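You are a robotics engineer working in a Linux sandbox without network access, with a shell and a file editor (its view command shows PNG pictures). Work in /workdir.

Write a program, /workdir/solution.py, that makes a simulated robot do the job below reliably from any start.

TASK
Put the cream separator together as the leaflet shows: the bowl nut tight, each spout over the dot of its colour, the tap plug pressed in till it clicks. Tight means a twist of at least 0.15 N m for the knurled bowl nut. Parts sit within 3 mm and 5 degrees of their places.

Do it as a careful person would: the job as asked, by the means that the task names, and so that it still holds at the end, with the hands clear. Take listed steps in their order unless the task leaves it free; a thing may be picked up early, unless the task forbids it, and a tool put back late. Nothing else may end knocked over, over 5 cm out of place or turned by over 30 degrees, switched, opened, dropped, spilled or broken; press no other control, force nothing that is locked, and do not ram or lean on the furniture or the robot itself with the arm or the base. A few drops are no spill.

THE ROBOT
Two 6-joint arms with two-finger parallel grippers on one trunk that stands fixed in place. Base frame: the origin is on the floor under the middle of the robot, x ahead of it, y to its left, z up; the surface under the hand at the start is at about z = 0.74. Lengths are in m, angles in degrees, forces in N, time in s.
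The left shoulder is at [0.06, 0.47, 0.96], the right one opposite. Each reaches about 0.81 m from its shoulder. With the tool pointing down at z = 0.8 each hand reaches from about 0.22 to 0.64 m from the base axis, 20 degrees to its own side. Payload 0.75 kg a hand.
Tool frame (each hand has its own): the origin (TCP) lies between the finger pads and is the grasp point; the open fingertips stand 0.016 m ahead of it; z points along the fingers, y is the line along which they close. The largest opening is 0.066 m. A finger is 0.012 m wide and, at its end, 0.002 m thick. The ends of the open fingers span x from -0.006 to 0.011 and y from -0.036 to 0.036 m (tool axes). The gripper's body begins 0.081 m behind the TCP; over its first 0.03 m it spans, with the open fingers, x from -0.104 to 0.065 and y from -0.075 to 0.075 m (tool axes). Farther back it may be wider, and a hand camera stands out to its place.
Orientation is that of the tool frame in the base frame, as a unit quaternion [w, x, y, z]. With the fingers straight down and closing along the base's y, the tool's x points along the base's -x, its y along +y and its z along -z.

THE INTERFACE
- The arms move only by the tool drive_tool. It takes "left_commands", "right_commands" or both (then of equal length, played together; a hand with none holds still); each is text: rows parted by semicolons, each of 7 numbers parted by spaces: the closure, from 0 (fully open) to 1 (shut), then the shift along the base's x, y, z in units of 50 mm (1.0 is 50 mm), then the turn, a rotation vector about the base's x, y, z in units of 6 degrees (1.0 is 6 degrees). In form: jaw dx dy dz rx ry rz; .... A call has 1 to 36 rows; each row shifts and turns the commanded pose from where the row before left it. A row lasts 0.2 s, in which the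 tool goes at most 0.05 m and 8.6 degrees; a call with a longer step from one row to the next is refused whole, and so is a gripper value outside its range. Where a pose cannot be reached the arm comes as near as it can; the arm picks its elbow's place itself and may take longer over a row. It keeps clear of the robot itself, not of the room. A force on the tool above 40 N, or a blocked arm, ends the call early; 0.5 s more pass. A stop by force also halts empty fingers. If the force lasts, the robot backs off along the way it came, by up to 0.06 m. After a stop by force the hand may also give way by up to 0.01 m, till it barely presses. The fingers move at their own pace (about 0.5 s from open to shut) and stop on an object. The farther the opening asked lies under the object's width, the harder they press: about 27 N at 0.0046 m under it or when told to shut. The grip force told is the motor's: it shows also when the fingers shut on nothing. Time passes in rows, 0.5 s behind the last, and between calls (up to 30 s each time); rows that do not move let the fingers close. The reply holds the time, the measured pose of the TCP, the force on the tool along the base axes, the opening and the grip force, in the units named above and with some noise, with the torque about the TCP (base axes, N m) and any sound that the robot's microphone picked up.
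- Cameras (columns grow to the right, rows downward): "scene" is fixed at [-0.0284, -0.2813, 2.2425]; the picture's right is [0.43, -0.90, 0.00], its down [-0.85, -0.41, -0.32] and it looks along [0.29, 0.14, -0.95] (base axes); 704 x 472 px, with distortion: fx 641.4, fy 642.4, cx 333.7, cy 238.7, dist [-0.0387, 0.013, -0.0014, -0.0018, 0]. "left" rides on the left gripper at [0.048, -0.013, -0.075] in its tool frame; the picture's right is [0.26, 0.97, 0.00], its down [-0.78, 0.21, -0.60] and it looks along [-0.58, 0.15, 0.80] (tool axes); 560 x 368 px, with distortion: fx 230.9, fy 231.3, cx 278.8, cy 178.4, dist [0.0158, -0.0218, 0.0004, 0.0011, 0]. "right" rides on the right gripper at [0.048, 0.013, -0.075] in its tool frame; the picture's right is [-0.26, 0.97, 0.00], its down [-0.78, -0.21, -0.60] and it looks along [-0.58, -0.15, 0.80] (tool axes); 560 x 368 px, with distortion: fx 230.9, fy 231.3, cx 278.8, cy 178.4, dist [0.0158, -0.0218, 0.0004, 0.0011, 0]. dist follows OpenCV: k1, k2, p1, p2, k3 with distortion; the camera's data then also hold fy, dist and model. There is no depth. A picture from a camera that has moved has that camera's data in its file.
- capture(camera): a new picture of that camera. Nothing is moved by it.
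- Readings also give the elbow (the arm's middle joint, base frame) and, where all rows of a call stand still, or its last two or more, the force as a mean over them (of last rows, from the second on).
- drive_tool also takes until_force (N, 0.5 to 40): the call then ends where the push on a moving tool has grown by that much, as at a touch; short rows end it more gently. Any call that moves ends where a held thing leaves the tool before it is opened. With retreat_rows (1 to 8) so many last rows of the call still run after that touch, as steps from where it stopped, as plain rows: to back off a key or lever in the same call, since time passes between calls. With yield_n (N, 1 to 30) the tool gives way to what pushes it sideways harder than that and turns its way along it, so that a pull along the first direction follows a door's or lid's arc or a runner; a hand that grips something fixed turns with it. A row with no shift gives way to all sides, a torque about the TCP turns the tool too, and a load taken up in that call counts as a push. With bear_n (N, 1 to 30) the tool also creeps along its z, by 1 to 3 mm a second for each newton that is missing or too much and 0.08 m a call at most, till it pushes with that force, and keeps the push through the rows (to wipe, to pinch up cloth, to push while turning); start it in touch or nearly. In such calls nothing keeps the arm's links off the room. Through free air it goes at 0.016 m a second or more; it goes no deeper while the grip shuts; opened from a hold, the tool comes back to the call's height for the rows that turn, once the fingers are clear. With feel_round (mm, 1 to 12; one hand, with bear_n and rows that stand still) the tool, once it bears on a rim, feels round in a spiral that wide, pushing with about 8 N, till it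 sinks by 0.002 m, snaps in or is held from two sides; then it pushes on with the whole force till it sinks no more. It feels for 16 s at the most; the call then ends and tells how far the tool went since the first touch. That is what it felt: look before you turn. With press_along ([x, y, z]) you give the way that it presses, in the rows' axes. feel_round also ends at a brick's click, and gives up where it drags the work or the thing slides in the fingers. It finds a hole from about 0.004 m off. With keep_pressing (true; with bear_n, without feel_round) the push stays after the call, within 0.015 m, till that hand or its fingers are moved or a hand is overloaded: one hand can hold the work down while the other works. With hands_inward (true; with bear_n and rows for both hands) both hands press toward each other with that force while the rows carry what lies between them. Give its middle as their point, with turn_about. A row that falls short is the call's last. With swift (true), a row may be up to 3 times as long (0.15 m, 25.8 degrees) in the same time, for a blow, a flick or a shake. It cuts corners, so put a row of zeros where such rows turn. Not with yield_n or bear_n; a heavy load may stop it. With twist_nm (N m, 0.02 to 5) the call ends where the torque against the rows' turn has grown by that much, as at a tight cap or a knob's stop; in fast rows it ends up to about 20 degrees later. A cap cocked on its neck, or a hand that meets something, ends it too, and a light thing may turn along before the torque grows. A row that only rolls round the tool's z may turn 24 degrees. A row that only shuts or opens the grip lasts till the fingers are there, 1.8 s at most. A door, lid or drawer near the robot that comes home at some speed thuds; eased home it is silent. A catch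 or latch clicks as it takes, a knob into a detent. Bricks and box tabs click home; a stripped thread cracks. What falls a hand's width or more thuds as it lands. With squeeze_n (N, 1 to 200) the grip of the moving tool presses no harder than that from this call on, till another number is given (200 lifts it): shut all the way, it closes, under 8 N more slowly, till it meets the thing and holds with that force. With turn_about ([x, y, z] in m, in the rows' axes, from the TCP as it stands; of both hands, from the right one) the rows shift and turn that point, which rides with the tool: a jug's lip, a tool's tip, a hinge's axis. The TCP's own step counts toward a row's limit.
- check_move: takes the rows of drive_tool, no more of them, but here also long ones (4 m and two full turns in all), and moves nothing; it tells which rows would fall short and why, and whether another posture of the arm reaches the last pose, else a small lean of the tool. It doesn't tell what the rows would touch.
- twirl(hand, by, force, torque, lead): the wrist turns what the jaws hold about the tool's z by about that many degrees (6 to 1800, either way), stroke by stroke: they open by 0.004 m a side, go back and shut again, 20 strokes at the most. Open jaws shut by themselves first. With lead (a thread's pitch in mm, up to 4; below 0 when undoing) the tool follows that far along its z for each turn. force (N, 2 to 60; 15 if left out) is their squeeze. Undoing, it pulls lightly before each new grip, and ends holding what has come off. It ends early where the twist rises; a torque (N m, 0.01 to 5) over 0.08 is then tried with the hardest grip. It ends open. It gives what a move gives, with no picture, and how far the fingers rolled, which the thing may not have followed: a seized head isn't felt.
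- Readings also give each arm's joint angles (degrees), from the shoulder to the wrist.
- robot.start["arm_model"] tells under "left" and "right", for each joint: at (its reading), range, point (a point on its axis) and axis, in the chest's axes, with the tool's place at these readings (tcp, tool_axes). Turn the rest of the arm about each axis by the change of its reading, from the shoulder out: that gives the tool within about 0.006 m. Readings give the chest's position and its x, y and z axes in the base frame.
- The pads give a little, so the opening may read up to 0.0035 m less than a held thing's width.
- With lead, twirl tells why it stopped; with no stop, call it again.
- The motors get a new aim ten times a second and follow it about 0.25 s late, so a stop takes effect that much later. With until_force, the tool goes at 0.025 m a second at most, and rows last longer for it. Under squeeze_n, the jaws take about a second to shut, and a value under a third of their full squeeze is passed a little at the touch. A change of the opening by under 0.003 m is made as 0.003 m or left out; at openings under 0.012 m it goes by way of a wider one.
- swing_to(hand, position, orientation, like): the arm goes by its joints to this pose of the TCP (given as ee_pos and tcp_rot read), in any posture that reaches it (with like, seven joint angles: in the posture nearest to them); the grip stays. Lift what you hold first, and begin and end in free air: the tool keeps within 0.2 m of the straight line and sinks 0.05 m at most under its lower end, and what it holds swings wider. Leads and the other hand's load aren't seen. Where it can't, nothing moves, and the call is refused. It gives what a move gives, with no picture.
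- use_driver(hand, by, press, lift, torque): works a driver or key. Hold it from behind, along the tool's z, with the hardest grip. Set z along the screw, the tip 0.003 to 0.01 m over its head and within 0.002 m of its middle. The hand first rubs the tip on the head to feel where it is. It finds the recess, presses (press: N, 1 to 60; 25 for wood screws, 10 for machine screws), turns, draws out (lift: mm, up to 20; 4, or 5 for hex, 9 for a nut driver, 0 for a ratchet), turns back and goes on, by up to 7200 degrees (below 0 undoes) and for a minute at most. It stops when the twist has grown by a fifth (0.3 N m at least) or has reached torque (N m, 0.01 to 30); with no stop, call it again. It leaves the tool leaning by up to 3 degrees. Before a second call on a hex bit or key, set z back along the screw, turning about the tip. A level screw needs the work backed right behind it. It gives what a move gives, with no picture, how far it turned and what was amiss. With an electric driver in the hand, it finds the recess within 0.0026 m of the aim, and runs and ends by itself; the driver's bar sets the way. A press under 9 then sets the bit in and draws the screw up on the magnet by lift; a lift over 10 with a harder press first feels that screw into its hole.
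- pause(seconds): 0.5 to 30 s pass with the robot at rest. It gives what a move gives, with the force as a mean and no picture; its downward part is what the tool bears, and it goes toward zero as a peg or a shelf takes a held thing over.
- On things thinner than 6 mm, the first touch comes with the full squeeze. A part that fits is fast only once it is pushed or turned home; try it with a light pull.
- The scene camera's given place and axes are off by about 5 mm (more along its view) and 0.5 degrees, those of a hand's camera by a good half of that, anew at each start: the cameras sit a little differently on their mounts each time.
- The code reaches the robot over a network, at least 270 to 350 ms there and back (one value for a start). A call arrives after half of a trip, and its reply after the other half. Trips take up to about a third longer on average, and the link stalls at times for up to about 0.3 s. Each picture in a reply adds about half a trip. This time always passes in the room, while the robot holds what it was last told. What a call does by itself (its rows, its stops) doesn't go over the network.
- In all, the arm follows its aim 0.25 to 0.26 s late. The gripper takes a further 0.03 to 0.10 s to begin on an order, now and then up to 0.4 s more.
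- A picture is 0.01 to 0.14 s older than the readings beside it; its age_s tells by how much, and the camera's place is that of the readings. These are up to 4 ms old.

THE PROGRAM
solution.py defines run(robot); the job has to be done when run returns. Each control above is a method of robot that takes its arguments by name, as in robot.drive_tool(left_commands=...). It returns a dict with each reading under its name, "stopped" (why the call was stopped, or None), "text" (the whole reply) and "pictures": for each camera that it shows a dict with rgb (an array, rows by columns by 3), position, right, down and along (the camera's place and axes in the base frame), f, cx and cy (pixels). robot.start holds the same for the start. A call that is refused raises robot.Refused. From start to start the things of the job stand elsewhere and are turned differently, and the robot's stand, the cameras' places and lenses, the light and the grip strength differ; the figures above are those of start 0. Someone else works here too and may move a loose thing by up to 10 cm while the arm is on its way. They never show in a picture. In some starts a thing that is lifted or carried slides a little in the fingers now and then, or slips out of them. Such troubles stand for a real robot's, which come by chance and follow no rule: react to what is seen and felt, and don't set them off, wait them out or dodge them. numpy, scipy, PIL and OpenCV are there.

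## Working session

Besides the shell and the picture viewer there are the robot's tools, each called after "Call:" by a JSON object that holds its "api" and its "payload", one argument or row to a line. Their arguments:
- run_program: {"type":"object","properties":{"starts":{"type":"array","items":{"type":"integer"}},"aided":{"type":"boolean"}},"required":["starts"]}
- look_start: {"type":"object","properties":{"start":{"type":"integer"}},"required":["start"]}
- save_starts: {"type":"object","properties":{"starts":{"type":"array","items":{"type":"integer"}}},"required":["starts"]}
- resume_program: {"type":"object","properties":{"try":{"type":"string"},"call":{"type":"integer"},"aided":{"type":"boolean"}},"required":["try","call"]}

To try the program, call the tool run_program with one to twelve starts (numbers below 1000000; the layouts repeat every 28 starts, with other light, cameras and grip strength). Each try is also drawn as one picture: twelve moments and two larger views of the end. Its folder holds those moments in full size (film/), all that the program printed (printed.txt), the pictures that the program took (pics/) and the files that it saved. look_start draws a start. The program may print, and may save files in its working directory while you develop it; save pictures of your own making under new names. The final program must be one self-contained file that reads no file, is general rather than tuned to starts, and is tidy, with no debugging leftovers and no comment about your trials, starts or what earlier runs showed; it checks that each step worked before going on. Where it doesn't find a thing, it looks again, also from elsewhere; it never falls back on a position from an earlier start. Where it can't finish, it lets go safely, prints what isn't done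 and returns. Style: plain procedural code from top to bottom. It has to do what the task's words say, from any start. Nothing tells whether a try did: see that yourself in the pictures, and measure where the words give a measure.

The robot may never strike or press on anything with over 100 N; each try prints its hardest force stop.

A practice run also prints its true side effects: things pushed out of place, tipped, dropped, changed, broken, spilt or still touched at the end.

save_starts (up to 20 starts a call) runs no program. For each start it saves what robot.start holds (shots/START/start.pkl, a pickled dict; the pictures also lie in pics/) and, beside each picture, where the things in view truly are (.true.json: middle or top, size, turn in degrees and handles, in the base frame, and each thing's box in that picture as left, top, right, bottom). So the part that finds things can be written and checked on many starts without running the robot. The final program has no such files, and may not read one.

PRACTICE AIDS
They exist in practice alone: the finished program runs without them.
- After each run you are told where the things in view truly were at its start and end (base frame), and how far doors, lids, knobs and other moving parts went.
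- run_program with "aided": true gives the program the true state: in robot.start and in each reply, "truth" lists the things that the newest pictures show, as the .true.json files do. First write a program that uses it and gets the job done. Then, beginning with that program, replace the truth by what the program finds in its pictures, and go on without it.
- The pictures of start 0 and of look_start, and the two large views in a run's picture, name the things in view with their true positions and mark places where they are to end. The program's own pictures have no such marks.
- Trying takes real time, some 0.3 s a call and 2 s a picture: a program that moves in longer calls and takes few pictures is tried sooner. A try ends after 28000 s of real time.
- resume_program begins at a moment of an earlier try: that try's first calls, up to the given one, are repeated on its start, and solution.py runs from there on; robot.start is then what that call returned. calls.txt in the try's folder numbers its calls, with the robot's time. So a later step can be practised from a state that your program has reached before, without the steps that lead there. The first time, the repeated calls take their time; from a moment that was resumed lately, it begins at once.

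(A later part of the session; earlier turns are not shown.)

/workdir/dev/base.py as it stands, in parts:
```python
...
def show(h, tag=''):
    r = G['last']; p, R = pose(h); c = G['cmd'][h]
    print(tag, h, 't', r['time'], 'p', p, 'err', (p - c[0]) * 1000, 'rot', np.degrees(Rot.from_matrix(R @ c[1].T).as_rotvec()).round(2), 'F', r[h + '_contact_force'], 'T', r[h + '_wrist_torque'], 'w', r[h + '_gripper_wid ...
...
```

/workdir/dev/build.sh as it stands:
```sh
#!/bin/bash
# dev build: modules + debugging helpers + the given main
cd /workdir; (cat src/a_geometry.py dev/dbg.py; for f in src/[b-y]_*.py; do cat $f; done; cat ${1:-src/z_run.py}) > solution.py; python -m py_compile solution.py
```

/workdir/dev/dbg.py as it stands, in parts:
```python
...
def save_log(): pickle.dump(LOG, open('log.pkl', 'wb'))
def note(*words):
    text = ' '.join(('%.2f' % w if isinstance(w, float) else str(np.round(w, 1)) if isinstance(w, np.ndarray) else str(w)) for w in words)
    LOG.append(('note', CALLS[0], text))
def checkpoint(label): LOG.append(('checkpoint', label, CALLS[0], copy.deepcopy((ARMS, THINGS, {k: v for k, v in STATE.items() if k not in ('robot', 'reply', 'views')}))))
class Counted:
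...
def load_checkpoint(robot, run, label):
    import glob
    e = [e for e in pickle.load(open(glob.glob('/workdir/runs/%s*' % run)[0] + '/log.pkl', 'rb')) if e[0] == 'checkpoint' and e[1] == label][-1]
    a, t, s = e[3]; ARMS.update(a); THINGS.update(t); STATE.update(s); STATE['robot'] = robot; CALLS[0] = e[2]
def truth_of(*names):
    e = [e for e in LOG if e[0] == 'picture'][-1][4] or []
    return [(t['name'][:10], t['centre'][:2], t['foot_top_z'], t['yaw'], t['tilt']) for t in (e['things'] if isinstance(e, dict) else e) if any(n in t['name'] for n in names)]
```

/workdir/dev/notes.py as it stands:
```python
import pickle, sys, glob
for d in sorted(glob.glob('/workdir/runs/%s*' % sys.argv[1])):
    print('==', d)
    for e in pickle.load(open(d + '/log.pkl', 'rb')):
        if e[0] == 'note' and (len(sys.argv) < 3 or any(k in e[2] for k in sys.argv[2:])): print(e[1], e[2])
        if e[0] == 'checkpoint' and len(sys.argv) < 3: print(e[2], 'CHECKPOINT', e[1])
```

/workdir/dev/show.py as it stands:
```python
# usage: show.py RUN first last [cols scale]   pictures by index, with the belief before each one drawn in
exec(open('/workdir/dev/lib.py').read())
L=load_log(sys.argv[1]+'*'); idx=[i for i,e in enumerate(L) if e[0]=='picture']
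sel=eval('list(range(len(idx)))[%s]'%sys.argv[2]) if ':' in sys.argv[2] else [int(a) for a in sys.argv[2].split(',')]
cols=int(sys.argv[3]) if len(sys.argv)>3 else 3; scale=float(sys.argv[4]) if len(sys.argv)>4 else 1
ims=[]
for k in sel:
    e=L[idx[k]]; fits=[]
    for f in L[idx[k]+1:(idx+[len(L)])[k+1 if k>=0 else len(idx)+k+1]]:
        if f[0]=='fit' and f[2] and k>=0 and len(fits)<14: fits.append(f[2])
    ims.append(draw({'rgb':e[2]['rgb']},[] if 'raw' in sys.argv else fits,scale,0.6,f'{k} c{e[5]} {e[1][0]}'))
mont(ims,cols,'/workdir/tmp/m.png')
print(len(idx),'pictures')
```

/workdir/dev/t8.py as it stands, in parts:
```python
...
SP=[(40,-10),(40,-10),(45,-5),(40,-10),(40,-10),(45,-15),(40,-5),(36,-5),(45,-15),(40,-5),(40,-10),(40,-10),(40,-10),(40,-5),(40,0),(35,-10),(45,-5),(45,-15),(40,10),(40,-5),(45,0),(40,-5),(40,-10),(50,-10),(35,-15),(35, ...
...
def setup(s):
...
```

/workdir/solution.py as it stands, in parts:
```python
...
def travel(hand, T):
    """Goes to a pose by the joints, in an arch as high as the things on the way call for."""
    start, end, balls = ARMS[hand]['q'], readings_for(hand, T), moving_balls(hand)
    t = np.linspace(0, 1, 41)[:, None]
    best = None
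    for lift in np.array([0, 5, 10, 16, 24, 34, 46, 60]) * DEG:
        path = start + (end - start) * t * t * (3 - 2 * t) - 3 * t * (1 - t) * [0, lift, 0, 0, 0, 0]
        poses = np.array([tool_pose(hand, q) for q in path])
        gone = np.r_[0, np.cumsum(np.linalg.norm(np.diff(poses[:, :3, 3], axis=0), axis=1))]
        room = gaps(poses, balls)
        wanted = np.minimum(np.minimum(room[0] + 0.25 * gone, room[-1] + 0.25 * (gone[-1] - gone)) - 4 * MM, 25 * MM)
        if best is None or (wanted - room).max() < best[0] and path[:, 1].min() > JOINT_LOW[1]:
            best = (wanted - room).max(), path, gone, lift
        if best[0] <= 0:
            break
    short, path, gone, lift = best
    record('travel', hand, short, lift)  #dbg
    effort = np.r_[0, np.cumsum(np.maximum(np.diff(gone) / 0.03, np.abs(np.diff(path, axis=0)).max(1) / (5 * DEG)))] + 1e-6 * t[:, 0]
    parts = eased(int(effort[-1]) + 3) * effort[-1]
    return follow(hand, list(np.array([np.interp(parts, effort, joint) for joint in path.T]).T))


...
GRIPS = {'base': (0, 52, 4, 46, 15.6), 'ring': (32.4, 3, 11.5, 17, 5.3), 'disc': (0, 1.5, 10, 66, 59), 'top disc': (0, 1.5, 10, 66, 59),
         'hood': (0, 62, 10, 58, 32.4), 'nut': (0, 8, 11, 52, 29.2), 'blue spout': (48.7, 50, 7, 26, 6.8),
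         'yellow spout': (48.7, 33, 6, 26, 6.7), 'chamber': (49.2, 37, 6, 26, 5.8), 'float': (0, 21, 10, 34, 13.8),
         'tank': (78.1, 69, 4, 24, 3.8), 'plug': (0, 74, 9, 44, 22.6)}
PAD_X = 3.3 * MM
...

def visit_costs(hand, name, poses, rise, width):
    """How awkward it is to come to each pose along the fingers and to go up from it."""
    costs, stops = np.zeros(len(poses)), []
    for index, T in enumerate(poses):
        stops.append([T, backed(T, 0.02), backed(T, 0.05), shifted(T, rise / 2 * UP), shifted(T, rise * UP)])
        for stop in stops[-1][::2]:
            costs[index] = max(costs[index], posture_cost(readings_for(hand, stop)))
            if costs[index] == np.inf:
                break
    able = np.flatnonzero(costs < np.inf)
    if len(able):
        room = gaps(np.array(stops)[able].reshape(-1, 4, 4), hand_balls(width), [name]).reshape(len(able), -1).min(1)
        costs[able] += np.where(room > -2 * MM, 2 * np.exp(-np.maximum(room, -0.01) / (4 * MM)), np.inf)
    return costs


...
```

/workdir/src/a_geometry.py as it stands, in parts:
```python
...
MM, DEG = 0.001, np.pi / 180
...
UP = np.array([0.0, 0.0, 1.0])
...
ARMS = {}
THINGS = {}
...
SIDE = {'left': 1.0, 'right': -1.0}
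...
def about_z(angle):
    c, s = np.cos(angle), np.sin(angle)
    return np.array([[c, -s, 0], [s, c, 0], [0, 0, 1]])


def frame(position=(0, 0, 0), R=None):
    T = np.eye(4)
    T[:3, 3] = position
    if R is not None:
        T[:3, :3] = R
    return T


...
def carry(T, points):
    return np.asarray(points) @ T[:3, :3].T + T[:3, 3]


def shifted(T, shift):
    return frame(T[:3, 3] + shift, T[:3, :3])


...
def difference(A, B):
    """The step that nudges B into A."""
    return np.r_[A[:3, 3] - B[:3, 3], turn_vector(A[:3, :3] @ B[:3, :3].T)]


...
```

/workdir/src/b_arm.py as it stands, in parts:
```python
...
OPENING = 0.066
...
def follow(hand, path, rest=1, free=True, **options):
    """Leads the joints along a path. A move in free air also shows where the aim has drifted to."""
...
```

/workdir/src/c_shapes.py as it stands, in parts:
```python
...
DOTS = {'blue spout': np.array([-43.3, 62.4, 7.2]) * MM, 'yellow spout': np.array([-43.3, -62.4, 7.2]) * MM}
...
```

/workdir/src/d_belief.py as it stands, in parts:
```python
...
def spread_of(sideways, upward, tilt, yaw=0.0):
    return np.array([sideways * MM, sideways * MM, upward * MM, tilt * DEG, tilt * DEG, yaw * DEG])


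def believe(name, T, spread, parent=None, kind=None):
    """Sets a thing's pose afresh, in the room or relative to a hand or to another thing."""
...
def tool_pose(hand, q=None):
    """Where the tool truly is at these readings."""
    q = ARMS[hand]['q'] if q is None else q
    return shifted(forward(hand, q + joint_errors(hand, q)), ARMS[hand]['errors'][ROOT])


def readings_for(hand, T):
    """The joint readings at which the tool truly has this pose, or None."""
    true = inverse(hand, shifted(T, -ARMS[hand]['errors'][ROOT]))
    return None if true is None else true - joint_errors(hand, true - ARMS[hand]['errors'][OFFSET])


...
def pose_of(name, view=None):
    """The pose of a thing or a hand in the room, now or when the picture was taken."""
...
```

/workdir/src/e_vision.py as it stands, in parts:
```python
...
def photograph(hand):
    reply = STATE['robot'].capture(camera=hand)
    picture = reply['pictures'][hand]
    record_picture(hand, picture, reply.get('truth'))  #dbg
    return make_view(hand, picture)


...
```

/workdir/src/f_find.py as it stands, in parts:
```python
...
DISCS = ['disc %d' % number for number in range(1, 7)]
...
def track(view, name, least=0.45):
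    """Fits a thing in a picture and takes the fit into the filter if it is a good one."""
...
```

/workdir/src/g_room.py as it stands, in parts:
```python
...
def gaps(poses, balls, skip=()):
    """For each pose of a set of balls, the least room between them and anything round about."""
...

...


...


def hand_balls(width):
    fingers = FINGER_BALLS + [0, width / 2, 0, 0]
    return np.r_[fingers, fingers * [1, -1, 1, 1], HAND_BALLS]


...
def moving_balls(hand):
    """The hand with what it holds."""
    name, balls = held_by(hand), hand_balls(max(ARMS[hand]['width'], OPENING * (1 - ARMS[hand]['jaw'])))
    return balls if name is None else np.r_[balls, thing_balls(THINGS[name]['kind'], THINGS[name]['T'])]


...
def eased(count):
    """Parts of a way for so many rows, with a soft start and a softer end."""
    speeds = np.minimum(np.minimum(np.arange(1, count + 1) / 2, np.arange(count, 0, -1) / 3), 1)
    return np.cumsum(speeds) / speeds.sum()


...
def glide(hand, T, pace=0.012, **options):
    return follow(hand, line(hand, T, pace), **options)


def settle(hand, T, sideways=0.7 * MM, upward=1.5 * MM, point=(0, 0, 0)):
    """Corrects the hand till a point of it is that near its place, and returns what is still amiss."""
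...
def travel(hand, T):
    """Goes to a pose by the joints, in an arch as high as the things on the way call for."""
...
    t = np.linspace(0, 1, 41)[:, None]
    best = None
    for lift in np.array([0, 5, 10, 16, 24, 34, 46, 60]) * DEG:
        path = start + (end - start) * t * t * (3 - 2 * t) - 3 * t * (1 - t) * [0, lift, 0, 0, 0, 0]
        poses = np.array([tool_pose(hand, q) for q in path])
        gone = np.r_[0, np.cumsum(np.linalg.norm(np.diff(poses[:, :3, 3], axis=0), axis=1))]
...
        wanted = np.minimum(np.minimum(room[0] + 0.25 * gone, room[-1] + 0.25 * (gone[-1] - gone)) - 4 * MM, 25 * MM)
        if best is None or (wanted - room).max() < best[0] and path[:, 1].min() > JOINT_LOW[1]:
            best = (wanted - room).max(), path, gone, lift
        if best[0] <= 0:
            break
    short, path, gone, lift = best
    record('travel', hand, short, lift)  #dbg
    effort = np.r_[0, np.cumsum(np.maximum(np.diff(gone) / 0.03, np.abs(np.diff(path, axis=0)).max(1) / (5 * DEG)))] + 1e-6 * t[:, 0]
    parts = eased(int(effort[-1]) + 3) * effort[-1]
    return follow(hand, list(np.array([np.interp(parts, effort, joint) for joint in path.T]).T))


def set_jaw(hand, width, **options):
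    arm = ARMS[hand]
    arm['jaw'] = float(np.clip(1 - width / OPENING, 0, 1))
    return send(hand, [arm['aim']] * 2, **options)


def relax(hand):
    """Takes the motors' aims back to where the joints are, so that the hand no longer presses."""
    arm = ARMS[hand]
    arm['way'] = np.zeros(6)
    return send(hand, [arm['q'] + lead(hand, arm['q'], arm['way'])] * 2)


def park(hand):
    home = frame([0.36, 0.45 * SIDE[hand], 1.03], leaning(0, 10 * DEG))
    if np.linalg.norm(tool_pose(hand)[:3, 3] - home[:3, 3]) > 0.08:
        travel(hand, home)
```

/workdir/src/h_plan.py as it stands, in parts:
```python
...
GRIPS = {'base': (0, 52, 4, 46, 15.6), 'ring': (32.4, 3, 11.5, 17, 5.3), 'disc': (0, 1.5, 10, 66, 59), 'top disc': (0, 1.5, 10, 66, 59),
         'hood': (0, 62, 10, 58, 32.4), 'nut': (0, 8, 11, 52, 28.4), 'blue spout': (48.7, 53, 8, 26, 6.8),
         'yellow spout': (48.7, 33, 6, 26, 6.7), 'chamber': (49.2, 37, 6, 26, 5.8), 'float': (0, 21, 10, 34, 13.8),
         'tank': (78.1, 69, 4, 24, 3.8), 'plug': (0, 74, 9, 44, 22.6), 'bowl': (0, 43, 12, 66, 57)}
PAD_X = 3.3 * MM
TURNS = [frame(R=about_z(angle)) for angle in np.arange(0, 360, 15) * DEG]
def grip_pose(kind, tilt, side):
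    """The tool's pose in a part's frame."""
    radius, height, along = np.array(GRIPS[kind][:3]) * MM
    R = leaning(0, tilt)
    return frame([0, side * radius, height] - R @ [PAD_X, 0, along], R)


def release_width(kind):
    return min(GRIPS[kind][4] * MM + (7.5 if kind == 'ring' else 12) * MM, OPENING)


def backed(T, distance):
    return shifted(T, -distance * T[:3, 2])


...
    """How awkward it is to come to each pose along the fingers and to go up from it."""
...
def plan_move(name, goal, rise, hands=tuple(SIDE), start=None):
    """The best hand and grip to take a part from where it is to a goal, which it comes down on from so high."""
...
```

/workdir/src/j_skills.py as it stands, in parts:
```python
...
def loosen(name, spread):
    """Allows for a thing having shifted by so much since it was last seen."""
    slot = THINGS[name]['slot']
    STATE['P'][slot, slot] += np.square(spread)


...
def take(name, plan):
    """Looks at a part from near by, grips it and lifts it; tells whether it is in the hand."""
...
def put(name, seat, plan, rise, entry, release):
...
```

```bash
cd /workdir; python dev/notes.py 011
```

```text
== /workdir/runs/011_start2
313 plan nut ('left', 25, 1.9)
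315 take look nut 0.77 [ 0.6 -0.7 -0. ]
318 closed [ 0.5  0.4 -0.1] after [-0.3  0.6 -0.1] width 26.20 30.70
319 lifted width 26.20 None
319 CHECKPOINT held nut
321 sight nut 0.69 moved [-0.2  0.2 -0.2 -0.3 -0.3  0.1] tower [0.51, None, None, None, None, None, None, None, None, 0.78, None] [-0.2  0.8 -0.9]
327 sight nut 0.65 moved [ 0.  0. -0.  0.  0. -0.] tower [None, None, None, None, None, None, None, None, None, 0.83, None] [-0.3  0.6  0.2]
332 at entry [ 0.3 -2.1  9.1]
333 down to -3.00 [ 0.4 -0.3  0.5] [16.9, -20.6, 2.3]
339 placed nut [None, None, None, None, None, None, None, None, None, 0.8, None, 0.76] [ 1.5 -1.3 -0.3] tilt 0.39
339 [('bowl base', [0.455, -0.05], [0.828, 0.915], -113.0, 0), ('knurled bo', [0.455, -0.05], [0.913, 0.926], 96.0, 0)]
339 CHECKPOINT nut
339 strokes right 20 150.00 1.95
347 turn 0 0 lag [ 0.4  0.5  0.4 -0.1 -0.4 -0. ] torque [-0.05, 0.21, 0.08] w 26.00 None []
348 turn 0 1 lag [ 1.7  0.   0.2 -0.1 -0.5  0.2] torque [0.31, -0.15, 0.12] w 26.00 None []
349 turn 0 2 lag [ 2.7 -0.2  0.4 -0.5 -0.3 -0. ] torque [0.32, -0.22, 0.18] w 26.00 None []
353 [('bowl base', [0.455, -0.05], [0.828, 0.915], -133.0, 0), ('knurled bo', [0.455, -0.05], [0.912, 0.925], -54.0, 0)] [  0.8   0.4 172. ] [0.84, 0.7]
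356 turn 1 0 lag [ 0.3  1.   1.3  0.2 -0.3  0. ] torque [-0.3, 0.28, 0.06] w 27.80 None []
357 turn 1 1 lag [ 1.2  0.4  1.3 -0.1 -0.3 -0.2] torque [0.35, -0.18, 0.12] w 27.80 None []
358 turn 1 2 lag [ 1.9  0.6  1.3 -0.5 -0.2 -0.2] torque [0.48, -0.21, 0.19] w 27.70 None []
362 [('bowl base', [0.455, -0.051], [0.828, 0.915], -147.0, 0), ('knurled bo', [0.455, -0.051], [0.912, 0.925], 157.0, 0)] [  0.8   0.3 171.4] [0.83, 0.63]
366 turn 2 0 lag [-0.1  0.5  1.3 -0.2 -0.1  0.3] torque [-0.14, 0.31, 0.06] w 27.70 None []
367 turn 2 1 lag [ 0.3  0.2  1.2 -0.  -0.1 -0. ] torque [0.33, -0.13, 0.13] w 27.70 None []
368 turn 2 2 lag [ 1.1 -0.2  0.7 -0.2 -0.1  0.1] torque [0.47, -0.29, 0.19] w 27.60 None []
372 [('bowl base', [0.455, -0.05], [0.828, 0.915], -163.0, 0), ('knurled bo', [0.455, -0.05], [0.911, 0.924], 5.0, 0)] [  0.8   0.2 170.7] [0.85, 0.68]
375 turn 3 0 lag [-0.2 -0.   0.1 -0.1 -0.2 -0. ] torque [-0.08, 0.32, 0.07] w 26.20 None []
376 turn 3 1 lag [ 0.7  0.2  0.1 -0.3 -0.2  0.2] torque [0.32, -0.16, 0.1] w 26.20 None []
377 turn 3 2 lag [ 1.4  0.6  0.  -0.5 -0.3  0.2] torque [0.4, -0.15, 0.16] w 26.20 None []
381 [('bowl base', [0.455, -0.05], [0.828, 0.915], 179.0, 0), ('knurled bo', [0.455, -0.05], [0.911, 0.924], -144.0, 0)] [  0.9   0.2 170. ] [0.85, 0.68]
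384 turn 4 0 lag [ 0.3 -0.9 -0.   0.1 -0.2  0.2] torque [-0.17, 0.23, 0.06] w 27.80 None []
385 turn 4 1 lag [ 0.8 -0.8 -0.2  0.  -0.4  0.4] torque [0.26, -0.14, 0.12] w 27.80 None []
386 turn 4 2 lag [ 0.9 -0.5  0.2  0.  -0.6 -0. ] torque [0.3, -0.32, 0.18] w 27.80 None []
390 [('bowl base', [0.455, -0.05], [0.828, 0.915], 170.0, 0), ('knurled bo', [0.455, -0.05], [0.91, 0.923], 67.0, 0)] [  0.9   0.1 169.5] [0.84, 0.61]
396 turn 5 0 lag [ 0.2  1.5 -1.4 -0.1 -0.3  0.5] torque [-0.34, 0.18, 0.1] w 26.20 None []
397 turn 5 1 lag [ 1.8  0.1 -1.1  0.  -0.2  0.1] torque [0.42, -0.18, 0.09] w 26.20 None []
398 turn 5 2 lag [ 2.8 -0.7 -1.2 -0.3 -0.2  0.1] torque [0.47, -0.27, 0.18] w 26.00 None []
402 [('bowl base', [0.455, -0.05], [0.828, 0.915], 149.0, 0), ('knurled bo', [0.455, -0.05], [0.91, 0.923], -96.0, 0)] [  0.9   0.1 168.9] [0.83, 0.53]
404 turn 6 0 lag [ 0.   0.6 -1.  -0.2 -0.   0.5] torque [-0.24, 0.21, 0.12] w 27.60 None []
405 turn 6 1 lag [ 0.5 -0.  -0.8 -0.4 -0.3  0.3] torque [0.3, -0.18, 0.13] w 27.50 None []
406 turn 6 2 lag [ 1.4 -0.3 -0.6 -0.6  0.1  0.4] torque [0.26, -0.32, 0.14] w 27.50 None []
410 [('bowl base', [0.455, -0.05], [0.828, 0.915], 33.0, 0), ('knurled bo', [0.455, -0.05], [0.909, 0.922], 116.0, 0)] [  0.9   0.1 169.4] [0.84, 0.48]
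413 turn 7 0 lag [ 0.4 -0.2 -1.1 -0.1  0.1  0.2] torque [-0.26, 0.38, 0.11] w 27.80 None []
414 turn 7 1 lag [ 0.1  0.3 -1.1 -0.7 -0.   0.5] torque [-0.28, 0.26, -0.01] w 27.80 None []
415 turn 7 2 lag [ 0.7  0.1 -0.7 -0.5 -0.   0.3] torque [0.33, -0.19, 0.16] w 27.80 None []
419 [('bowl base', [0.455, -0.05], [0.828, 0.915], -97.0, 0), ('knurled bo', [0.455, -0.05], [0.909, 0.922], -34.0, 0)] [  0.8   0.1 170. ] [0.82, 0.61]
419 time: 864.0
left_ee_pos: [0.3624, 0.4487, 1.0366]
left_tcp_rot: [0.109, 0.04, 0.993, 0.005]
left_contact_force: [-0.3, 0.1, -0.4]
left_mean force: [-0.04, 0.1, 0.37]
left_wrist_torque: [-0.02, 0.02, 0.03]
left_gripper_width: 0.0412
left_grip_force: 0.0
left_joint angles: [4.8, -18.5, 0.0, 114.6, -1.2, 71.4, 0.4]
left_elbow: [0.0221, 0.4729, 1.2632]
right_ee_pos: [0.4567, -0.0518, 0.9305]
right_tcp_rot: [0.18, 0.223, 0.955, -0.071]
right_contact_force: [-16.0, -23.3, -4.9]
right_mean force: [-15.09, -22.74, -4.77]
right_wrist_torque: [0.33, -0.19, 0.16]
right_gripper_width: 0.0278
right_grip_force: 31.1
right_joint angles: [54.1, 50.7, 0.0, 37.2, -22.3, 91.5, 79.6]
right_elbow: [0.2181, -0.2511, 1.1041]
right joints allow a turn about the tool's z of: [90.0, -250.0]
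chest position: [-0.0, 0.0, 0.9599]
chest axes: [[1.0, 0.0, 0.0], [0.0, 1.0, 0.0], [0.0, 0.0, 1.0]]
```

```bash
cd /workdir
python - <<'E'
s=open('/workdir/src/g_room.py').read()
s=s.replace('''def hand_balls(width):''','''def apart(poses, balls, other_poses, other_balls):
    """The least room between two sets of balls, for each pair of their poses."""
    mine = np.array([carry(T, balls[:, :3]) for T in poses])
    room = [np.linalg.norm(mine[:, :, None] - carry(T, other_balls[:, :3]), axis=-1) - balls[:, 3:] - other_balls[:, 3] for T in other_poses]
    return np.min(room, axis=(2, 3)).T


def other_hand(hand):
    return 'left' if hand == 'right' else 'right'


def hand_balls(width):''')
s=s.replace('''        room = gaps(poses, balls)
        wanted''','''        room = np.minimum(gaps(poses, balls), apart(poses, balls, [tool_pose(other)], moving_balls(other))[:, 0])
        wanted''')
s=s.replace('''    start, end, balls = ARMS[hand]['q'], readings_for(hand, T), moving_balls(hand)
''','''    start, end, balls, other = ARMS[hand]['q'], readings_for(hand, T), moving_balls(hand), other_hand(hand)
''')
open('/workdir/src/g_room.py','w').write(s)
s=open('/workdir/src/h_plan.py').read()
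s=s.replace("'plug': (0, 74, 9, 44, 22.6)}","'plug': (0, 74, 9, 44, 22.6), 'bowl': (0, 43, 12, 66, 57)}")
s=s.replace("'blue spout': (48.7, 50, 7, 26, 6.8)","'blue spout': (48.7, 53, 8, 26, 6.8)")
s=s.replace("'nut': (0, 8, 11, 52, 29.2)","'nut': (0, 8, 11, 52, 28.4)")
open('/workdir/src/h_plan.py','w').write(s)
E
cat > src/k_nut.py <<'E'
# ---------------------------------------------------------------- the nut

PITCH = 1.5 * MM


def plan_strokes():
    """Grips for one hand to hold the bowl still and for the other to turn the nut far at a go."""
    best = {'merit': -np.inf}
    bowl, nut = pose_of('hood'), pose_of('hood') @ frame(69 * MM * UP)
    for hand in SIDE:
        holds = [way @ grip_pose('bowl', tilt * DEG, 1) for tilt in (-85, -75, -65, -55, 55, 65, 75) for way in TURNS]
        hold_costs = visit_costs(other_hand(hand), ['hood', 'nut'], [bowl @ hold for hold in holds], 0.01, OPENING)
        able = [index for index in hold_costs.argsort()[:30] if hold_costs[index] < np.inf]
        for tilt in np.arange(-50, 51, 10) if able else ():
            grips = [way @ grip_pose('nut', tilt * DEG, 1) for way in TURNS[::-1]]
            poses = [nut @ grip for grip in grips]
            room = apart(poses, hand_balls(release_width('nut')), [bowl @ holds[index] for index in able], hand_balls(OPENING))
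            costs = np.where(room > 0, 2 * np.exp(-np.maximum(room, 0) / (5 * MM)), np.inf) + hold_costs[able]
            costs += visit_costs(hand, ['hood', 'nut'], poses, 0.01, release_width('nut'))[:, None]
            worst = costs
            for steps in range(1, 11):
                worst = np.maximum(worst, np.roll(costs, -steps, 0))
                first, hold = np.unravel_index(worst.argmin(), worst.shape)
                merit = np.log(steps) - 0.3 * worst.min() - abs(tilt - 5) / 80
                if merit > best['merit']:
                    joints = np.array([readings_for(hand, poses[(first + step) % len(poses)]) for step in range(steps + 1)])
                    if np.abs(np.diff(joints, axis=0)).max() < 40 * DEG:
                        best = {'merit': merit, 'hand': hand, 'grip': grips[first], 'stroke': steps * 15 * DEG, 'hold': holds[able[hold]], 'tilt': tilt}
    return best if 'hand' in best else None


def orbit(hand, axis, grip, start, end, sink=0.0, **options):
    """Leads a grip round an upright axis from one angle to another."""
    parts = eased(int(abs(end - start) / (8 * DEG)) + 2)
    poses = [axis @ frame(-part * sink * UP, about_z(start + part * (end - start))) @ grip for part in parts]
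    return follow(hand, [readings_for(hand, T) for T in poses], **options)
E
sed -i 's/def visit_costs(hand, name, poses, rise, width):/def visit_costs(hand, skip, poses, rise, width):/; s/hand_balls(width), \[name\])/hand_balls(width), skip)/; s/visit_costs(hand, name, /visit_costs(hand, [name], /' src/h_plan.py
cat > dev/t9.py <<'E'
exec(open('/workdir/dev/t8.py').read().split("if __name__")[0])
for s in (0,2,5,7,14,15,18,20,23,24):
    setup(s); t0=time.time()
    for n,z in [('base', 88), ('ring', 92.8), ('top disc', 122), ('hood', 97.8),('nut',173)] + [(d, 98 + 4 * i) for i, d in enumerate(DISCS)]:
        believe(n,frame([0,0,z*MM]),spread_of(1,1,1),'stand',kind='disc' if n in DISCS else n)
    p=plan_strokes(); z=p['hold'][:3,2]
    print(s,SP[s],p['hand'],p['tilt'],round(p['stroke']/DEG),round(p['merit'],2),'hold tilt',round(np.arccos(-z[2])/DEG),'az',round(np.arctan2(z[1],z[0])/DEG),'cam up',p['hold'][2,0].round(2),f'{time.time()-t0:.1f}s')
E
python dev/t9.py; awk 'NR>1{d=$2-p; t[$4]+=d; n[$4]++} {p=$2} END{for(k in t) print k,n[k],t[k]}' runs/010_start2/calls.txt; sed -n 78,110p runs/010_start2/calls.txt | awk '{printf "%s:%s%s ", $1,$2,substr($4,1,1)}'
```

```text
0 (40, -10) right 0 150 1.98 hold tilt 85 az -105 cam up 1.0 1.1s
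2 (45, -5) right 20 135 1.73 hold tilt 75 az -105 cam up 0.97 1.0s
5 (45, -15) right 0 150 1.93 hold tilt 85 az -90 cam up 1.0 0.9s
7 (36, -5) right 0 150 1.95 hold tilt 85 az -105 cam up 1.0 1.1s
14 (40, 0) right 20 135 1.68 hold tilt 85 az -105 cam up 1.0 1.0s
15 (35, -10) right 0 150 1.96 hold tilt 85 az -105 cam up 1.0 1.1s
18 (40, 10) left 10 150 1.93 hold tilt 75 az 105 cam up 0.97 1.0s
20 (45, 0) left 30 105 1.45 hold tilt 75 az 105 cam up 0.97 1.0s
23 (50, -10) right 20 105 1.51 hold tilt 75 az -90 cam up 0.97 0.9s
24 (35, -15) right 0 150 1.96 hold tilt 85 az -105 cam up 1.0 1.1s
drive_tool 250 608.8
capture 62 20.1
78:167.6d 79:173.7d 80:174.0c 81:176.3d 82:177.5d 83:178.8d 84:181.0d 85:183.0d 86:186.0d 87:190.9d 88:191.2c 89:193.1d 90:194.4d 91:195.8d 92:197.1d 93:198.5d 94:198.8c 95:201.5d 96:202.8d 97:204.0d 98:205.3d 99:206.7d 100:208.7d 101:210.8d 102:212.8d 103:214.9d 104:215.2c 105:216.7d 106:217.9d 107:220.9d 108:222.7d 109:223.0c 110:229.3d 
```

```bash
cd /workdir && cat > dev/x4.py <<'E'


def run(robot):
    robot = Counted(robot)
    try:
        load_checkpoint(robot, '010', 'hood')
        for name, z in [('base', 88), ('ring', 92.8), ('top disc', 122), ('hood', 97.8)] + [(d, 98 + 4 * i) for i, d in enumerate(DISCS)]:
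            believe(name, frame([0, 0, z * MM]), spread_of(0.4, 0.3, 0.3), 'stand')
        for n in DISCS + ['top disc', 'ring']: THINGS[n]['lost'] = True
        name = 'nut'
        seat = frame([0, 0, 173 * MM])
        plan = plan_move(name, pose_of('stand') @ seat, 14 * MM)
        note('plan', name, plan and (plan['hand'], int(plan['tilt']), float(round(plan['cost'], 1))))
        park(other_hand(plan['hand']))
        if not take(name, plan): return
        put(name, seat, plan, 14 * MM, 2 * MM, -2 * MM)
        note(truth_of('nut', 'base'))
        checkpoint(name)
        believe('nut', frame([0, 0, THINGS['nut']['T'][2, 3]]), spread_of(0.5, 1, 1), 'stand')
        s = plan_strokes(); hand = s['hand']; helper = other_hand(hand)
        note('strokes', hand, s['tilt'], s['stroke'] / DEG, s['merit'])
        pad = np.array([PAD_X, 0, 0.011])
        ARMS[helper]['jaw'] = 0
        travel(helper, backed(pose_of('hood') @ s['hold'], 0.06))
        view = photograph(helper); fits = [track(view, n) for n in ('stand', 'hood', 'nut')]
        note('helper', [f and round(float(f['quality']), 2) for f in fits])
        T = pose_of('hood') @ s['hold']
        glide(helper, T, 0.008); settle(helper, T, 1 * MM, point=pad)
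        set_jaw(helper, 0.054)
        note('hold', ARMS[helper]['width'] / MM, ARMS[helper]['squeeze'], difference(tool_pose(helper), T)[:3] / MM)
        glide(helper, shifted(T, -4 * MM * UP), free=False)
        note('hold', ARMS[helper]['width'] / MM, ARMS[helper]['squeeze'], difference(tool_pose(helper), T)[:3] / MM)
        photograph(helper)
        ARMS[hand]['jaw'] = 1 - 0.045 / OPENING
        travel(hand, backed(pose_of('nut') @ s['grip'], 0.04))
        view = photograph(hand); fits = [track(view, n) for n in ('stand', 'hood', 'nut')]
        z = THINGS['nut']['T'][2, 3] + 1.5 * MM
        glide(hand, pose_of('stand') @ frame(z * UP) @ s['grip'], 0.008)
        extra = 0
        for k in range(26):
            axis = pose_of('stand') @ frame(z * UP)
            settle(hand, axis @ s['grip'], 1 * MM, point=pad)
            set_jaw(hand, 0)
            sink = PITCH * s['stroke'] / (2 * np.pi)
            parts = 1 if k < 13 else 3 if not extra else 9
            for a in range(parts):
                r = orbit(hand, shifted(axis, -a * sink / parts * UP), s['grip'], -a * s['stroke'] / parts, -(a + 1) * s['stroke'] / parts, sink / parts, free=False, rest=2, **({} if extra else {'twist_nm': 0.3}))
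                lag = difference(tool_pose(hand), axis @ frame(R=about_z(-(a + 1) * s['stroke'] / parts)) @ s['grip']) / np.repeat([MM, DEG], 3)
                note('turn', k, a, 'lag', lag, 'torque', r[hand + '_wrist_torque'][2], r[helper + '_wrist_torque'][2], 'w', ARMS[hand]['width'] / MM, 'hold', ARMS[helper]['width'] / MM, ARMS[helper]['squeeze'], r['stopped'], [w for w in r['text'].split('\n') if 'sound' in w or 'heard' in w])
                if r['stopped']: break
            done = (-(a + 1) * s['stroke'] / parts) + lag[5] * DEG
            relax(hand)
            set_jaw(hand, release_width('nut'))
            z = max(z - sink, 165.5 * MM)
            orbit(hand, axis, s['grip'], done, 0, sink)
            if k % 3 == 0 or k > 12:
                view = photograph(helper); loosen('nut', spread_of(0, 1.5, 0)); fits = [track(view, n) for n in ('hood', 'nut')]
                note(truth_of('nut', 'base', 'hood'), THINGS['nut']['T'][:3, 3] / MM, z / MM, [f and round(float(f['quality']), 2) for f in fits])
            if extra == 2: break
            extra += bool(extra or r['stopped'])
        photograph(hand)
        glide(hand, backed(tool_pose(hand), 0.05)); park(hand)
        relax(helper); set_jaw(helper, OPENING); glide(helper, backed(tool_pose(helper), 0.06)); photograph(helper)
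        note(truth_of('nut', 'base', 'hood'))
        believe('nut', frame([0, 0, 164 * MM]), spread_of(0.5, 1, 1), 'stand')
        checkpoint('tight')
        for name, z, rise, entry, release in [('blue spout', 87.7, 100, 45, -4), ('yellow spout', 137.2, 50, 12, -4), ('chamber', 171, 22, 10, -4), ('float', 184, 46, 10, 0), ('tank', 212, 22, 8, -4)]:
            seat = frame([0, 0, z * MM], about_z(np.arctan2(DOTS[name][1], DOTS[name][0]) if name in DOTS else 0))
            plan = plan_move(name, pose_of('stand') @ seat, rise * MM)
            note('plan', name, plan and (plan['hand'], int(plan['tilt']), float(round(plan['cost'], 1))))
            if plan is None: continue
            park(other_hand(plan['hand']))
            if not take(name, plan): break
            put(name, seat, plan, rise * MM, entry * MM, release * MM)
            note(truth_of('spout', 'chamber', 'float', 'tank'))
            checkpoint(name)
    finally:
        save_log()
E
dev/build.sh dev/x4.py
```

```text
(no output)
```

Call:
{"api": "resume_program", "payload": {
  "try": "010_start2",
  "call": 313,
  "aided": true
}}

```text
start 2: the program ran to its end; ended at 1235 s after 241 calls; force stops 0; side effects: sep skim is still touched; picture: runs/012_start2/film.png
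truly, at the start (base frame, m): bowl base middle [0.6, 0.119, 0.783], turned -73.0 degrees; sealing ring middle [0.286, 0.348, 0.76], turned -83.0 degrees; cone disc middle [0.298, 0.259, 0.772], turned -83.0 degrees; cone disc middle [0.309, 0.17, 0.772], turned -83.0 degrees; cone disc middle [0.32, 0.08, 0.772], turned -83.0 degrees; cone disc middle [0.376, 0.359, 0.772], turned -83.0 degrees; cone disc middle [0.387, 0.27, 0.772], turned -83.0 degrees; cone disc middle [0.398, 0.181, 0.772], turned -83.0 degrees; brass top disc middle [0.41, 0.092, 0.777], turned -83.0 degrees; bowl hood middle [0.553, 0.427, 0.773], turned -7.0 degrees; skim milk spout middle [0.353, -0.213, 0.769], turned -18.0 degrees; cream spout middle [0.289, -0.394, 0.761], turned -91.0 degrees; float chamber middle [0.692, -0.189, 0.763], turned 146.0 degrees; milk float middle [0.407, 0.471, 0.753], turned -121.0 degrees; milk tank middle [0.557, -0.503, 0.78], turned 143.0 degrees; knurled bowl nut middle [0.582, 0.221, 0.746], turned 167.0 degrees
truly, at the end (base frame, m): bowl base middle [0.455, -0.051, 0.871], turned 121.0 degrees; sealing ring middle [0.455, -0.05, 0.835], turned -140.0 degrees; bowl hood middle [0.454, -0.051, 0.871], turned 126.0 degrees; skim milk spout middle [0.354, -0.211, 0.769], turned -20.0 degrees; cream spout middle [0.289, -0.394, 0.761], turned -91.0 degrees; float chamber middle [0.692, -0.189, 0.763], turned 146.0 degrees; milk float middle [0.407, 0.471, 0.753], turned -121.0 degrees; milk tank middle [0.557, -0.503, 0.78], turned 143.0 degrees; knurled bowl nut middle [0.455, -0.051, 0.91], turned -170.0 degrees; tap plug middle [0.521, -0.257, 0.75], turned -72.0 degrees; tap stand middle [0.31, -0.05, 0.75], turned -90.0 degrees; separator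 crank middle [0.58, -0.112, 0.792], turned to 0.0 degrees (shut 0.0, open 360.0); draining board middle [0.349, 0.22, 0.763], turned -83.0 degrees
truly, parts that move: separator crank turns from 0 (shut) to 360 (open) degrees: 0 at the start, 0 to 0 on the way, 0 at the end
```

```bash
cd /workdir; python dev/notes.py 012 | cut -c1-330
```

```text
== /workdir/runs/012_start2
313 plan nut ('left', 25, 1.8)
315 take look nut 0.75 [ 0.4 -0.7 -0. ]
318 closed [ 0.7  0.4 -0. ] after [-1.   0.6 -0.4] width 26.20 30.30
319 lifted width 26.20 None
321 sight nut 0.66 moved [-0.4  0.2 -0.4  0.  -0.4 -0. ] tower [0.55, 0.75, None] [-0.6  0.8 -0.8]
327 sight nut 0.67 moved [ 0.  0. -0.  0.  0. -0.] tower [None, 0.85, None] [-0.1  0.5  0.2]
332 at entry [-1.1 -1.1  2.6]
333 down to -2.00 [-0.5 -0.3 -0.4] [16.9, -20.8, 2.3]
339 placed nut [None, 0.82, None, 0.76] [ 1.3 -0.8 -0.8] tilt 0.16
339 [('bowl base', [0.455, -0.05], [0.828, 0.915], -113.0, 0), ('knurled bo', [0.455, -0.05], [0.913, 0.926], 96.0, 0)]
339 CHECKPOINT nut
339 strokes right 20 135.00 1.67
341 helper [0.52, 0.77, 0.74]
345 hold 52.90 2.20 [ 0.8 -0.2  2.1]
346 hold 52.60 1.20 [ 0.8 -0.2  2.1]
356 turn 0 0 lag [ 1.1 -0.  -1.1 -0.5 -0.  -0.3] torque 0.14 -0.17 w 26.00 hold 53.00 2.70 None []
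360 [('bowl base', [0.455, -0.051], [0.828, 0.915], -114.0, 0), ('bowl hood', [0.455, -0.052], [0.838, 0.904], -116.0, 0), ('knurled bo', [0.455, -0.051], [0.913, 0.926], -39.0, 0)] [  0.7   0.3 173. ] 174.19 [0.8, 0.64]
362 turn 1 0 lag [ 2.2 -0.4 -0.1 -0.6 -0.2 -0.3] torque 0.15 -0.09 w 26.20 hold 53.30 4.00 None []
367 turn 2 0 lag [ 1.1 -0.6 -1.  -0.5  0.  -0.3] torque 0.17 -0.10 w 26.20 hold 53.50 3.90 None []
372 turn 3 0 lag [ 2.  -1.1 -0.3 -0.3 -0.2 -0. ] torque 0.16 -0.12 w 26.20 hold 53.40 3.70 None []
376 [('bowl base', [0.455, -0.051], [0.828, 0.915], -115.0, 0), ('bowl hood', [0.455, -0.052], [0.838, 0.904], -116.0, 0), ('knurled bo', [0.455, -0.051], [0.911, 0.924], -83.0, 0)] [  0.7   0.3 171.2] 172.50 [0.76, 0.56]
378 turn 4 0 lag [ 1.4 -0.7 -1.2 -0.4 -0.2 -0.3] torque 0.15 -0.15 w 26.00 hold 53.60 4.70 None []
383 turn 5 0 lag [ 1.6 -0.8 -0.9 -0.5  0.1 -0.3] torque 0.18 -0.15 w 26.00 hold 53.60 4.50 None []
388 turn 6 0 lag [ 2.6 -0.9 -0.  -0.4  0.  -0.1] torque 0.21 -0.09 w 26.20 hold 53.50 4.80 None []
392 [('bowl base', [0.455, -0.051], [0.828, 0.915], -116.0, 0), ('bowl hood', [0.455, -0.052], [0.838, 0.904], -115.0, 0), ('knurled bo', [0.455, -0.051], [0.909, 0.922], -128.0, 0)] [  0.6   0.3 169.5] 170.81 [0.78, 0.62]
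394 turn 7 0 lag [ 1.6 -0.7 -0.9 -0.4  0.1 -0.3] torque 0.19 -0.13 w 26.00 hold 53.60 4.30 None []
399 turn 8 0 lag [ 1.2 -0.5 -2.3 -0.4  0.1 -0.3] torque 0.15 -0.13 w 26.20 hold 53.80 4.90 None []
404 turn 9 0 lag [ 1.8 -0.8 -0.9 -0.7  0.2 -0.3] torque 0.15 -0.12 w 26.00 hold 53.80 5.30 None []
408 [('bowl base', [0.455, -0.051], [0.828, 0.915], -117.0, 0), ('bowl hood', [0.455, -0.052], [0.838, 0.904], -115.0, 0), ('knurled bo', [0.455, -0.051], [0.908, 0.921], -173.0, 0)] [  0.6   0.3 167.8] 169.12 [0.77, 0.6]
410 turn 10 0 lag [ 1.9 -0.7 -1.  -0.5  0.  -0.4] torque 0.15 -0.15 w 26.00 hold 53.60 4.50 None []
415 turn 11 0 lag [ 2.2 -0.7  0.1 -0.3  0.1 -0. ] torque 0.16 -0.08 w 26.20 hold 53.60 4.20 None []
420 turn 12 0 lag [ 1.7 -0.8 -1.5 -0.4 -0.  -0.1] torque 0.15 -0.14 w 26.00 hold 53.60 4.90 None []
424 [('bowl base', [0.455, -0.051], [0.828, 0.915], -117.0, 0), ('bowl hood', [0.455, -0.052], [0.838, 0.904], -115.0, 0), ('knurled bo', [0.455, -0.051], [0.906, 0.919], 142.0, 0)] [  0.6   0.4 166.1] 167.44 [0.76, 0.55]
426 turn 13 0 lag [ 0.4 -0.3 -0.4  0.2 -0.3  0. ] torque 0.05 -0.06 w 26.20 hold 53.50 4.50 None []
427 turn 13 1 lag [ 1.3 -0.6 -0.4 -0.1 -0.2 -0.3] torque 0.07 -0.13 w 26.20 hold 53.50 4.30 None []
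428 turn 13 2 lag [ 2.1 -0.8 -0.4 -0.5 -0.2 -0.2] torque 0.18 -0.14 w 26.20 hold 53.60 4.60 None []
432 [('bowl base', [0.455, -0.051], [0.828, 0.915], -117.0, 0), ('bowl hood', [0.455, -0.052], [0.838, 0.904], -115.0, 0), ('knurled bo', [0.455, -0.051], [0.905, 0.918], 7.0, 0)] [  0.6   0.4 165.4] 166.87 [0.78, 0.53]
434 turn 14 0 lag [ 0.4 -0.1 -0.6  0.2 -0.2  0.4] torque 0.11 0.00 w 26.00 hold 53.40 3.80 None []
435 turn 14 1 lag [ 1.3 -0.3 -0.7 -0.2 -0.1 -0.1] torque 0.10 -0.13 w 26.00 hold 53.50 3.70 None []
436 turn 14 2 lag [ 1.8 -0.9 -1.  -0.4 -0.2  0.1] torque 0.19 -0.10 w 26.00 hold 53.60 4.60 None []
440 [('bowl base', [0.455, -0.051], [0.828, 0.915], -117.0, 0), ('bowl hood', [0.455, -0.052], [0.838, 0.904], -115.0, 0), ('knurled bo', [0.455, -0.051], [0.905, 0.918], -127.0, 0)] [  0.6   0.4 164.9] 166.31 [0.77, 0.56]
443 turn 15 0 lag [ 0.5 -0.  -1.4 -0.4 -0.1 -0.1] torque 0.12 -0.05 w 26.00 hold 53.50 4.30 None []
444 turn 15 1 lag [ 1.1  0.3 -1.4 -0.7  0.1 -0.2] torque 0.07 -0.07 w 26.00 hold 53.80 5.10 None []
445 turn 15 2 lag [ 1.5  0.3 -1.1 -0.6  0.3 -0.2] torque 0.16 -0.03 w 26.00 hold 53.80 4.80 None []
449 [('bowl base', [0.455, -0.051], [0.828, 0.915], -118.0, 0), ('bowl hood', [0.456, -0.051], [0.838, 0.904], -114.0, 0), ('knurled bo', [0.455, -0.051], [0.904, 0.917], 97.0, 0)] [  0.5   0.4 164.3] 165.75 [0.8, 0.61]
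452 turn 16 0 lag [ 0.9  0.3 -0.3 -0.1 -0.1 -0.1] torque 0.07 -0.06 w 26.00 hold 53.40 3.60 None []
453 turn 16 1 lag [ 1.3 -0.4 -0.6 -0.3 -0.  -0.2] torque 0.07 -0.19 w 26.20 hold 53.40 3.80 None []
454 turn 16 2 lag [ 1.3 -0.9 -0.6 -0.5 -0.   0.1] torque 0.23 -0.08 w 26.20 hold 53.40 4.50 None []
458 [('bowl base', [0.455, -0.051], [0.828, 0.915], -117.0, 0), ('bowl hood', [0.456, -0.051], [0.838, 0.904], -112.0, 0), ('knurled bo', [0.455, -0.051], [0.904, 0.917], -38.0, 0)] [  0.5   0.4 164. ] 165.50 [0.8, 0.55]
460 turn 17 0 lag [ 0.7  0.3 -0.5 -0.2 -0.4  0.8] torque 0.16 0.02 w 26.20 hold 53.00 2.50 None []
461 turn 17 1 lag [ 1.5  0.  -0.3 -0.8 -0.3  0.6] torque 0.07 -0.02 w 26.20 hold 53.20 3.10 None []
462 turn 17 2 lag [ 1.5 -0.4 -0.4 -0.9  0.   0.9] torque 0.35 -0.08 w 26.20 hold 53.50 4.80 None []
466 [('bowl base', [0.455, -0.05], [0.828, 0.915], 114.0, 0), ('bowl hood', [0.454, -0.05], [0.838, 0.904], 118.0, 0), ('knurled bo', [0.455, -0.05], [0.904, 0.917], -170.0, 0)] [  0.5   0.4 164. ] 165.50 [None, 0.59]
470 turn 18 0 lag [-0.   1.1 -0.5 -0.  -0.4  0.7] torque 0.27 -0.10 w 26.20 hold 53.40 4.20 None []
471 turn 18 1 lag [ 1.3  0.8 -0.5 -0.4 -0.2  0.5] torque 0.26 -0.13 w 26.20 hold 53.40 3.80 None []
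472 turn 18 2 lag [ 2.1 -0.2 -0.4 -0.5 -0.2  0.4] torque 0.37 -0.07 w 26.20 hold 53.40 3.90 None []
476 [('bowl base', [0.455, -0.05], [0.828, 0.915], -20.0, 0), ('bowl hood', [0.455, -0.05], [0.838, 0.904], -15.0, 0), ('knurled bo', [0.454, -0.05], [0.904, 0.917], 55.0, 0)] [  0.5   0.4 164.1] 165.50 [None, 0.55]
480 turn 19 0 lag [ 0.4 -0.6 -0.1 -0.1 -0.1  0.4] torque 0.15 0.08 w 26.20 hold 53.00 2.70 None []
481 turn 19 1 lag [ 0.8 -0.7  0.1 -0.3 -0.2  0.3] torque 0.15 0.04 w 26.20 hold 53.00 2.80 None []
482 turn 19 2 lag [ 1.1 -0.8  0.1 -0.2 -0.1  0.2] torque 0.24 -0.09 w 26.20 hold 53.20 3.10 None []
486 [('bowl base', [0.455, -0.051], [0.828, 0.915], -154.0, 0), ('bowl hood', [0.455, -0.051], [0.838, 0.904], -149.0, 0), ('knurled bo', [0.455, -0.051], [0.904, 0.917], -80.0, 0)] [  0.5   0.4 164.2] 165.50 [0.78, 0.61]
489 turn 20 0 lag [-0.1  1.  -0.6 -0.1 -0.4  0.2] torque 0.17 -0.11 w 26.20 hold 53.40 3.80 None []
490 turn 20 1 lag [ 1.6  0.4 -0.5 -0.2 -0.3  0.4] torque 0.23 -0.05 w 26.20 hold 53.30 3.20 None []
491 turn 20 2 lag [ 2.  -0.8 -0.6 -0.4 -0.2  0.2] torque 0.33 -0.10 w 26.20 hold 53.20 3.50 None []
495 [('bowl base', [0.455, -0.05], [0.828, 0.915], 72.0, 0), ('bowl hood', [0.454, -0.05], [0.838, 0.904], 77.0, 0), ('knurled bo', [0.455, -0.05], [0.904, 0.917], 145.0, 0)] [  0.5   0.4 164. ] 165.50 [None, 0.58]
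499 turn 21 0 lag [ 0.8  0.5  0.8  0.2 -0.4  0.2] torque 0.23 -0.12 w 26.20 hold 53.20 3.40 None []
500 turn 21 1 lag [ 1.6 -0.2  0.8  0.1 -0.6  0.7] torque 0.26 -0.03 w 26.20 hold 53.20 3.30 None []
501 turn 21 2 lag [ 2.  -0.8  0.9 -0.1 -0.5  0.4] torque 0.35 -0.09 w 26.20 hold 53.30 3.40 None []
505 [('bowl base', [0.455, -0.05], [0.828, 0.915], -62.0, 0), ('bowl hood', [0.455, -0.05], [0.838, 0.904], -57.0, 0), ('knurled bo', [0.455, -0.05], [0.904, 0.917], 10.0, 0)] [  0.5   0.4 163.9] 165.50 [0.79, None]
508 turn 22 0 lag [ 0.3  0.3  0.8  0.1 -0.7  0.5] torque 0.26 -0.08 w 26.20 hold 53.40 3.90 None []
509 turn 22 1 lag [ 1.5  0.   1.2 -0.4 -0.6  0.8] torque 0.25 -0.02 w 26.20 hold 53.40 4.30 None []
510 turn 22 2 lag [ 1.9 -0.8  0.8 -0.5 -0.1  0.4] torque 0.35 -0.11 w 26.20 hold 53.30 3.50 None []
514 [('bowl base', [0.455, -0.05], [0.828, 0.915], 164.0, 0), ('bowl hood', [0.454, -0.051], [0.838, 0.904], 169.0, 0), ('knurled bo', [0.455, -0.05], [0.904, 0.917], -125.0, 0)] [  0.5   0.4 163.9] 165.50 [None, 0.49]
516 turn 23 0 lag [ 0.2 -0.5 -1.4 -0.2 -0.1  0.2] torque 0.24 -0.06 w 26.20 hold 53.20 2.90 None []
517 turn 23 1 lag [ 0.3 -0.3 -1.4 -0.5 -0.1  0.2] torque 0.24 -0.12 w 26.20 hold 53.20 3.60 None []
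518 turn 23 2 lag [ 0.7  0.3 -1.3 -0.8 -0.1  0.3] torque 0.27 -0.04 w 26.20 hold 53.00 3.70 None []
522 [('bowl base', [0.455, -0.05], [0.828, 0.915], 30.0, 0), ('bowl hood', [0.454, -0.05], [0.838, 0.904], 35.0, 0), ('knurled bo', [0.455, -0.05], [0.904, 0.917], 100.0, 0)] [  0.5   0.4 163.9] 165.50 [None, 0.59]
524 turn 24 0 lag [-0.1  0.2 -1.   0.1 -0.5  0.6] torque 0.23 -0.05 w 26.20 hold 53.20 3.10 None []
525 turn 24 1 lag [ 1.1  0.2 -1.  -0.5 -0.3  0.3] torque 0.23 -0.07 w 26.20 hold 53.30 3.30 None []
526 turn 24 2 lag [ 1.7 -0.6 -0.7 -0.5 -0.2  0.6] torque 0.29 -0.16 w 26.20 hold 53.30 4.20 None []
530 [('bowl base', [0.455, -0.051], [0.828, 0.915], -103.0, 0), ('bowl hood', [0.455, -0.051], [0.838, 0.904], -99.0, 0), ('knurled bo', [0.455, -0.051], [0.904, 0.917], -34.0, 0)] [  0.5   0.3 164. ] 165.50 [0.79, 0.51]
532 turn 25 0 lag [ 0.6 -0.6 -0.8 -0.2 -0.4  0.8] torque 0.27 -0.14 w 26.20 hold 53.40 3.90 None []
533 turn 25 1 lag [ 1.3 -0.4 -0.7 -0.6 -0.2  0.8] torque 0.22 -0.02 w 26.20 hold 53.40 4.40 None []
534 turn 25 2 lag [ 1.6 -0.9 -0.4 -0.6 -0.1  0.5] torque 0.31 -0.08 w 26.20 hold 53.20 3.50 None []
538 [('bowl base', [0.455, -0.051], [0.828, 0.915], 121.0, 0), ('bowl hood', [0.454, -0.051], [0.838, 0.904], 126.0, 0), ('knurled bo', [0.455, -0.051], [0.904, 0.917], -170.0, 0)] [  0.4   0.4 164.1] 165.50 [None, 0.59]
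545 [('bowl base', [0.455, -0.051], [0.828, 0.915], 121.0, 0), ('bowl hood', [0.454, -0.051], [0.838, 0.904], 126.0, 0), ('knurled bo', [0.455, -0.051], [0.904, 0.917], -170.0, 0)]
545 CHECKPOINT tight
545 plan blue spout ('right', 20, 0.9)
549 take look blue spout 0.60 [ 0.1  0.6 -0. ]
554 closed [-0.2  0.9  1.1] after [-0.7  1.4  1.2] width 12.10 30.50
```

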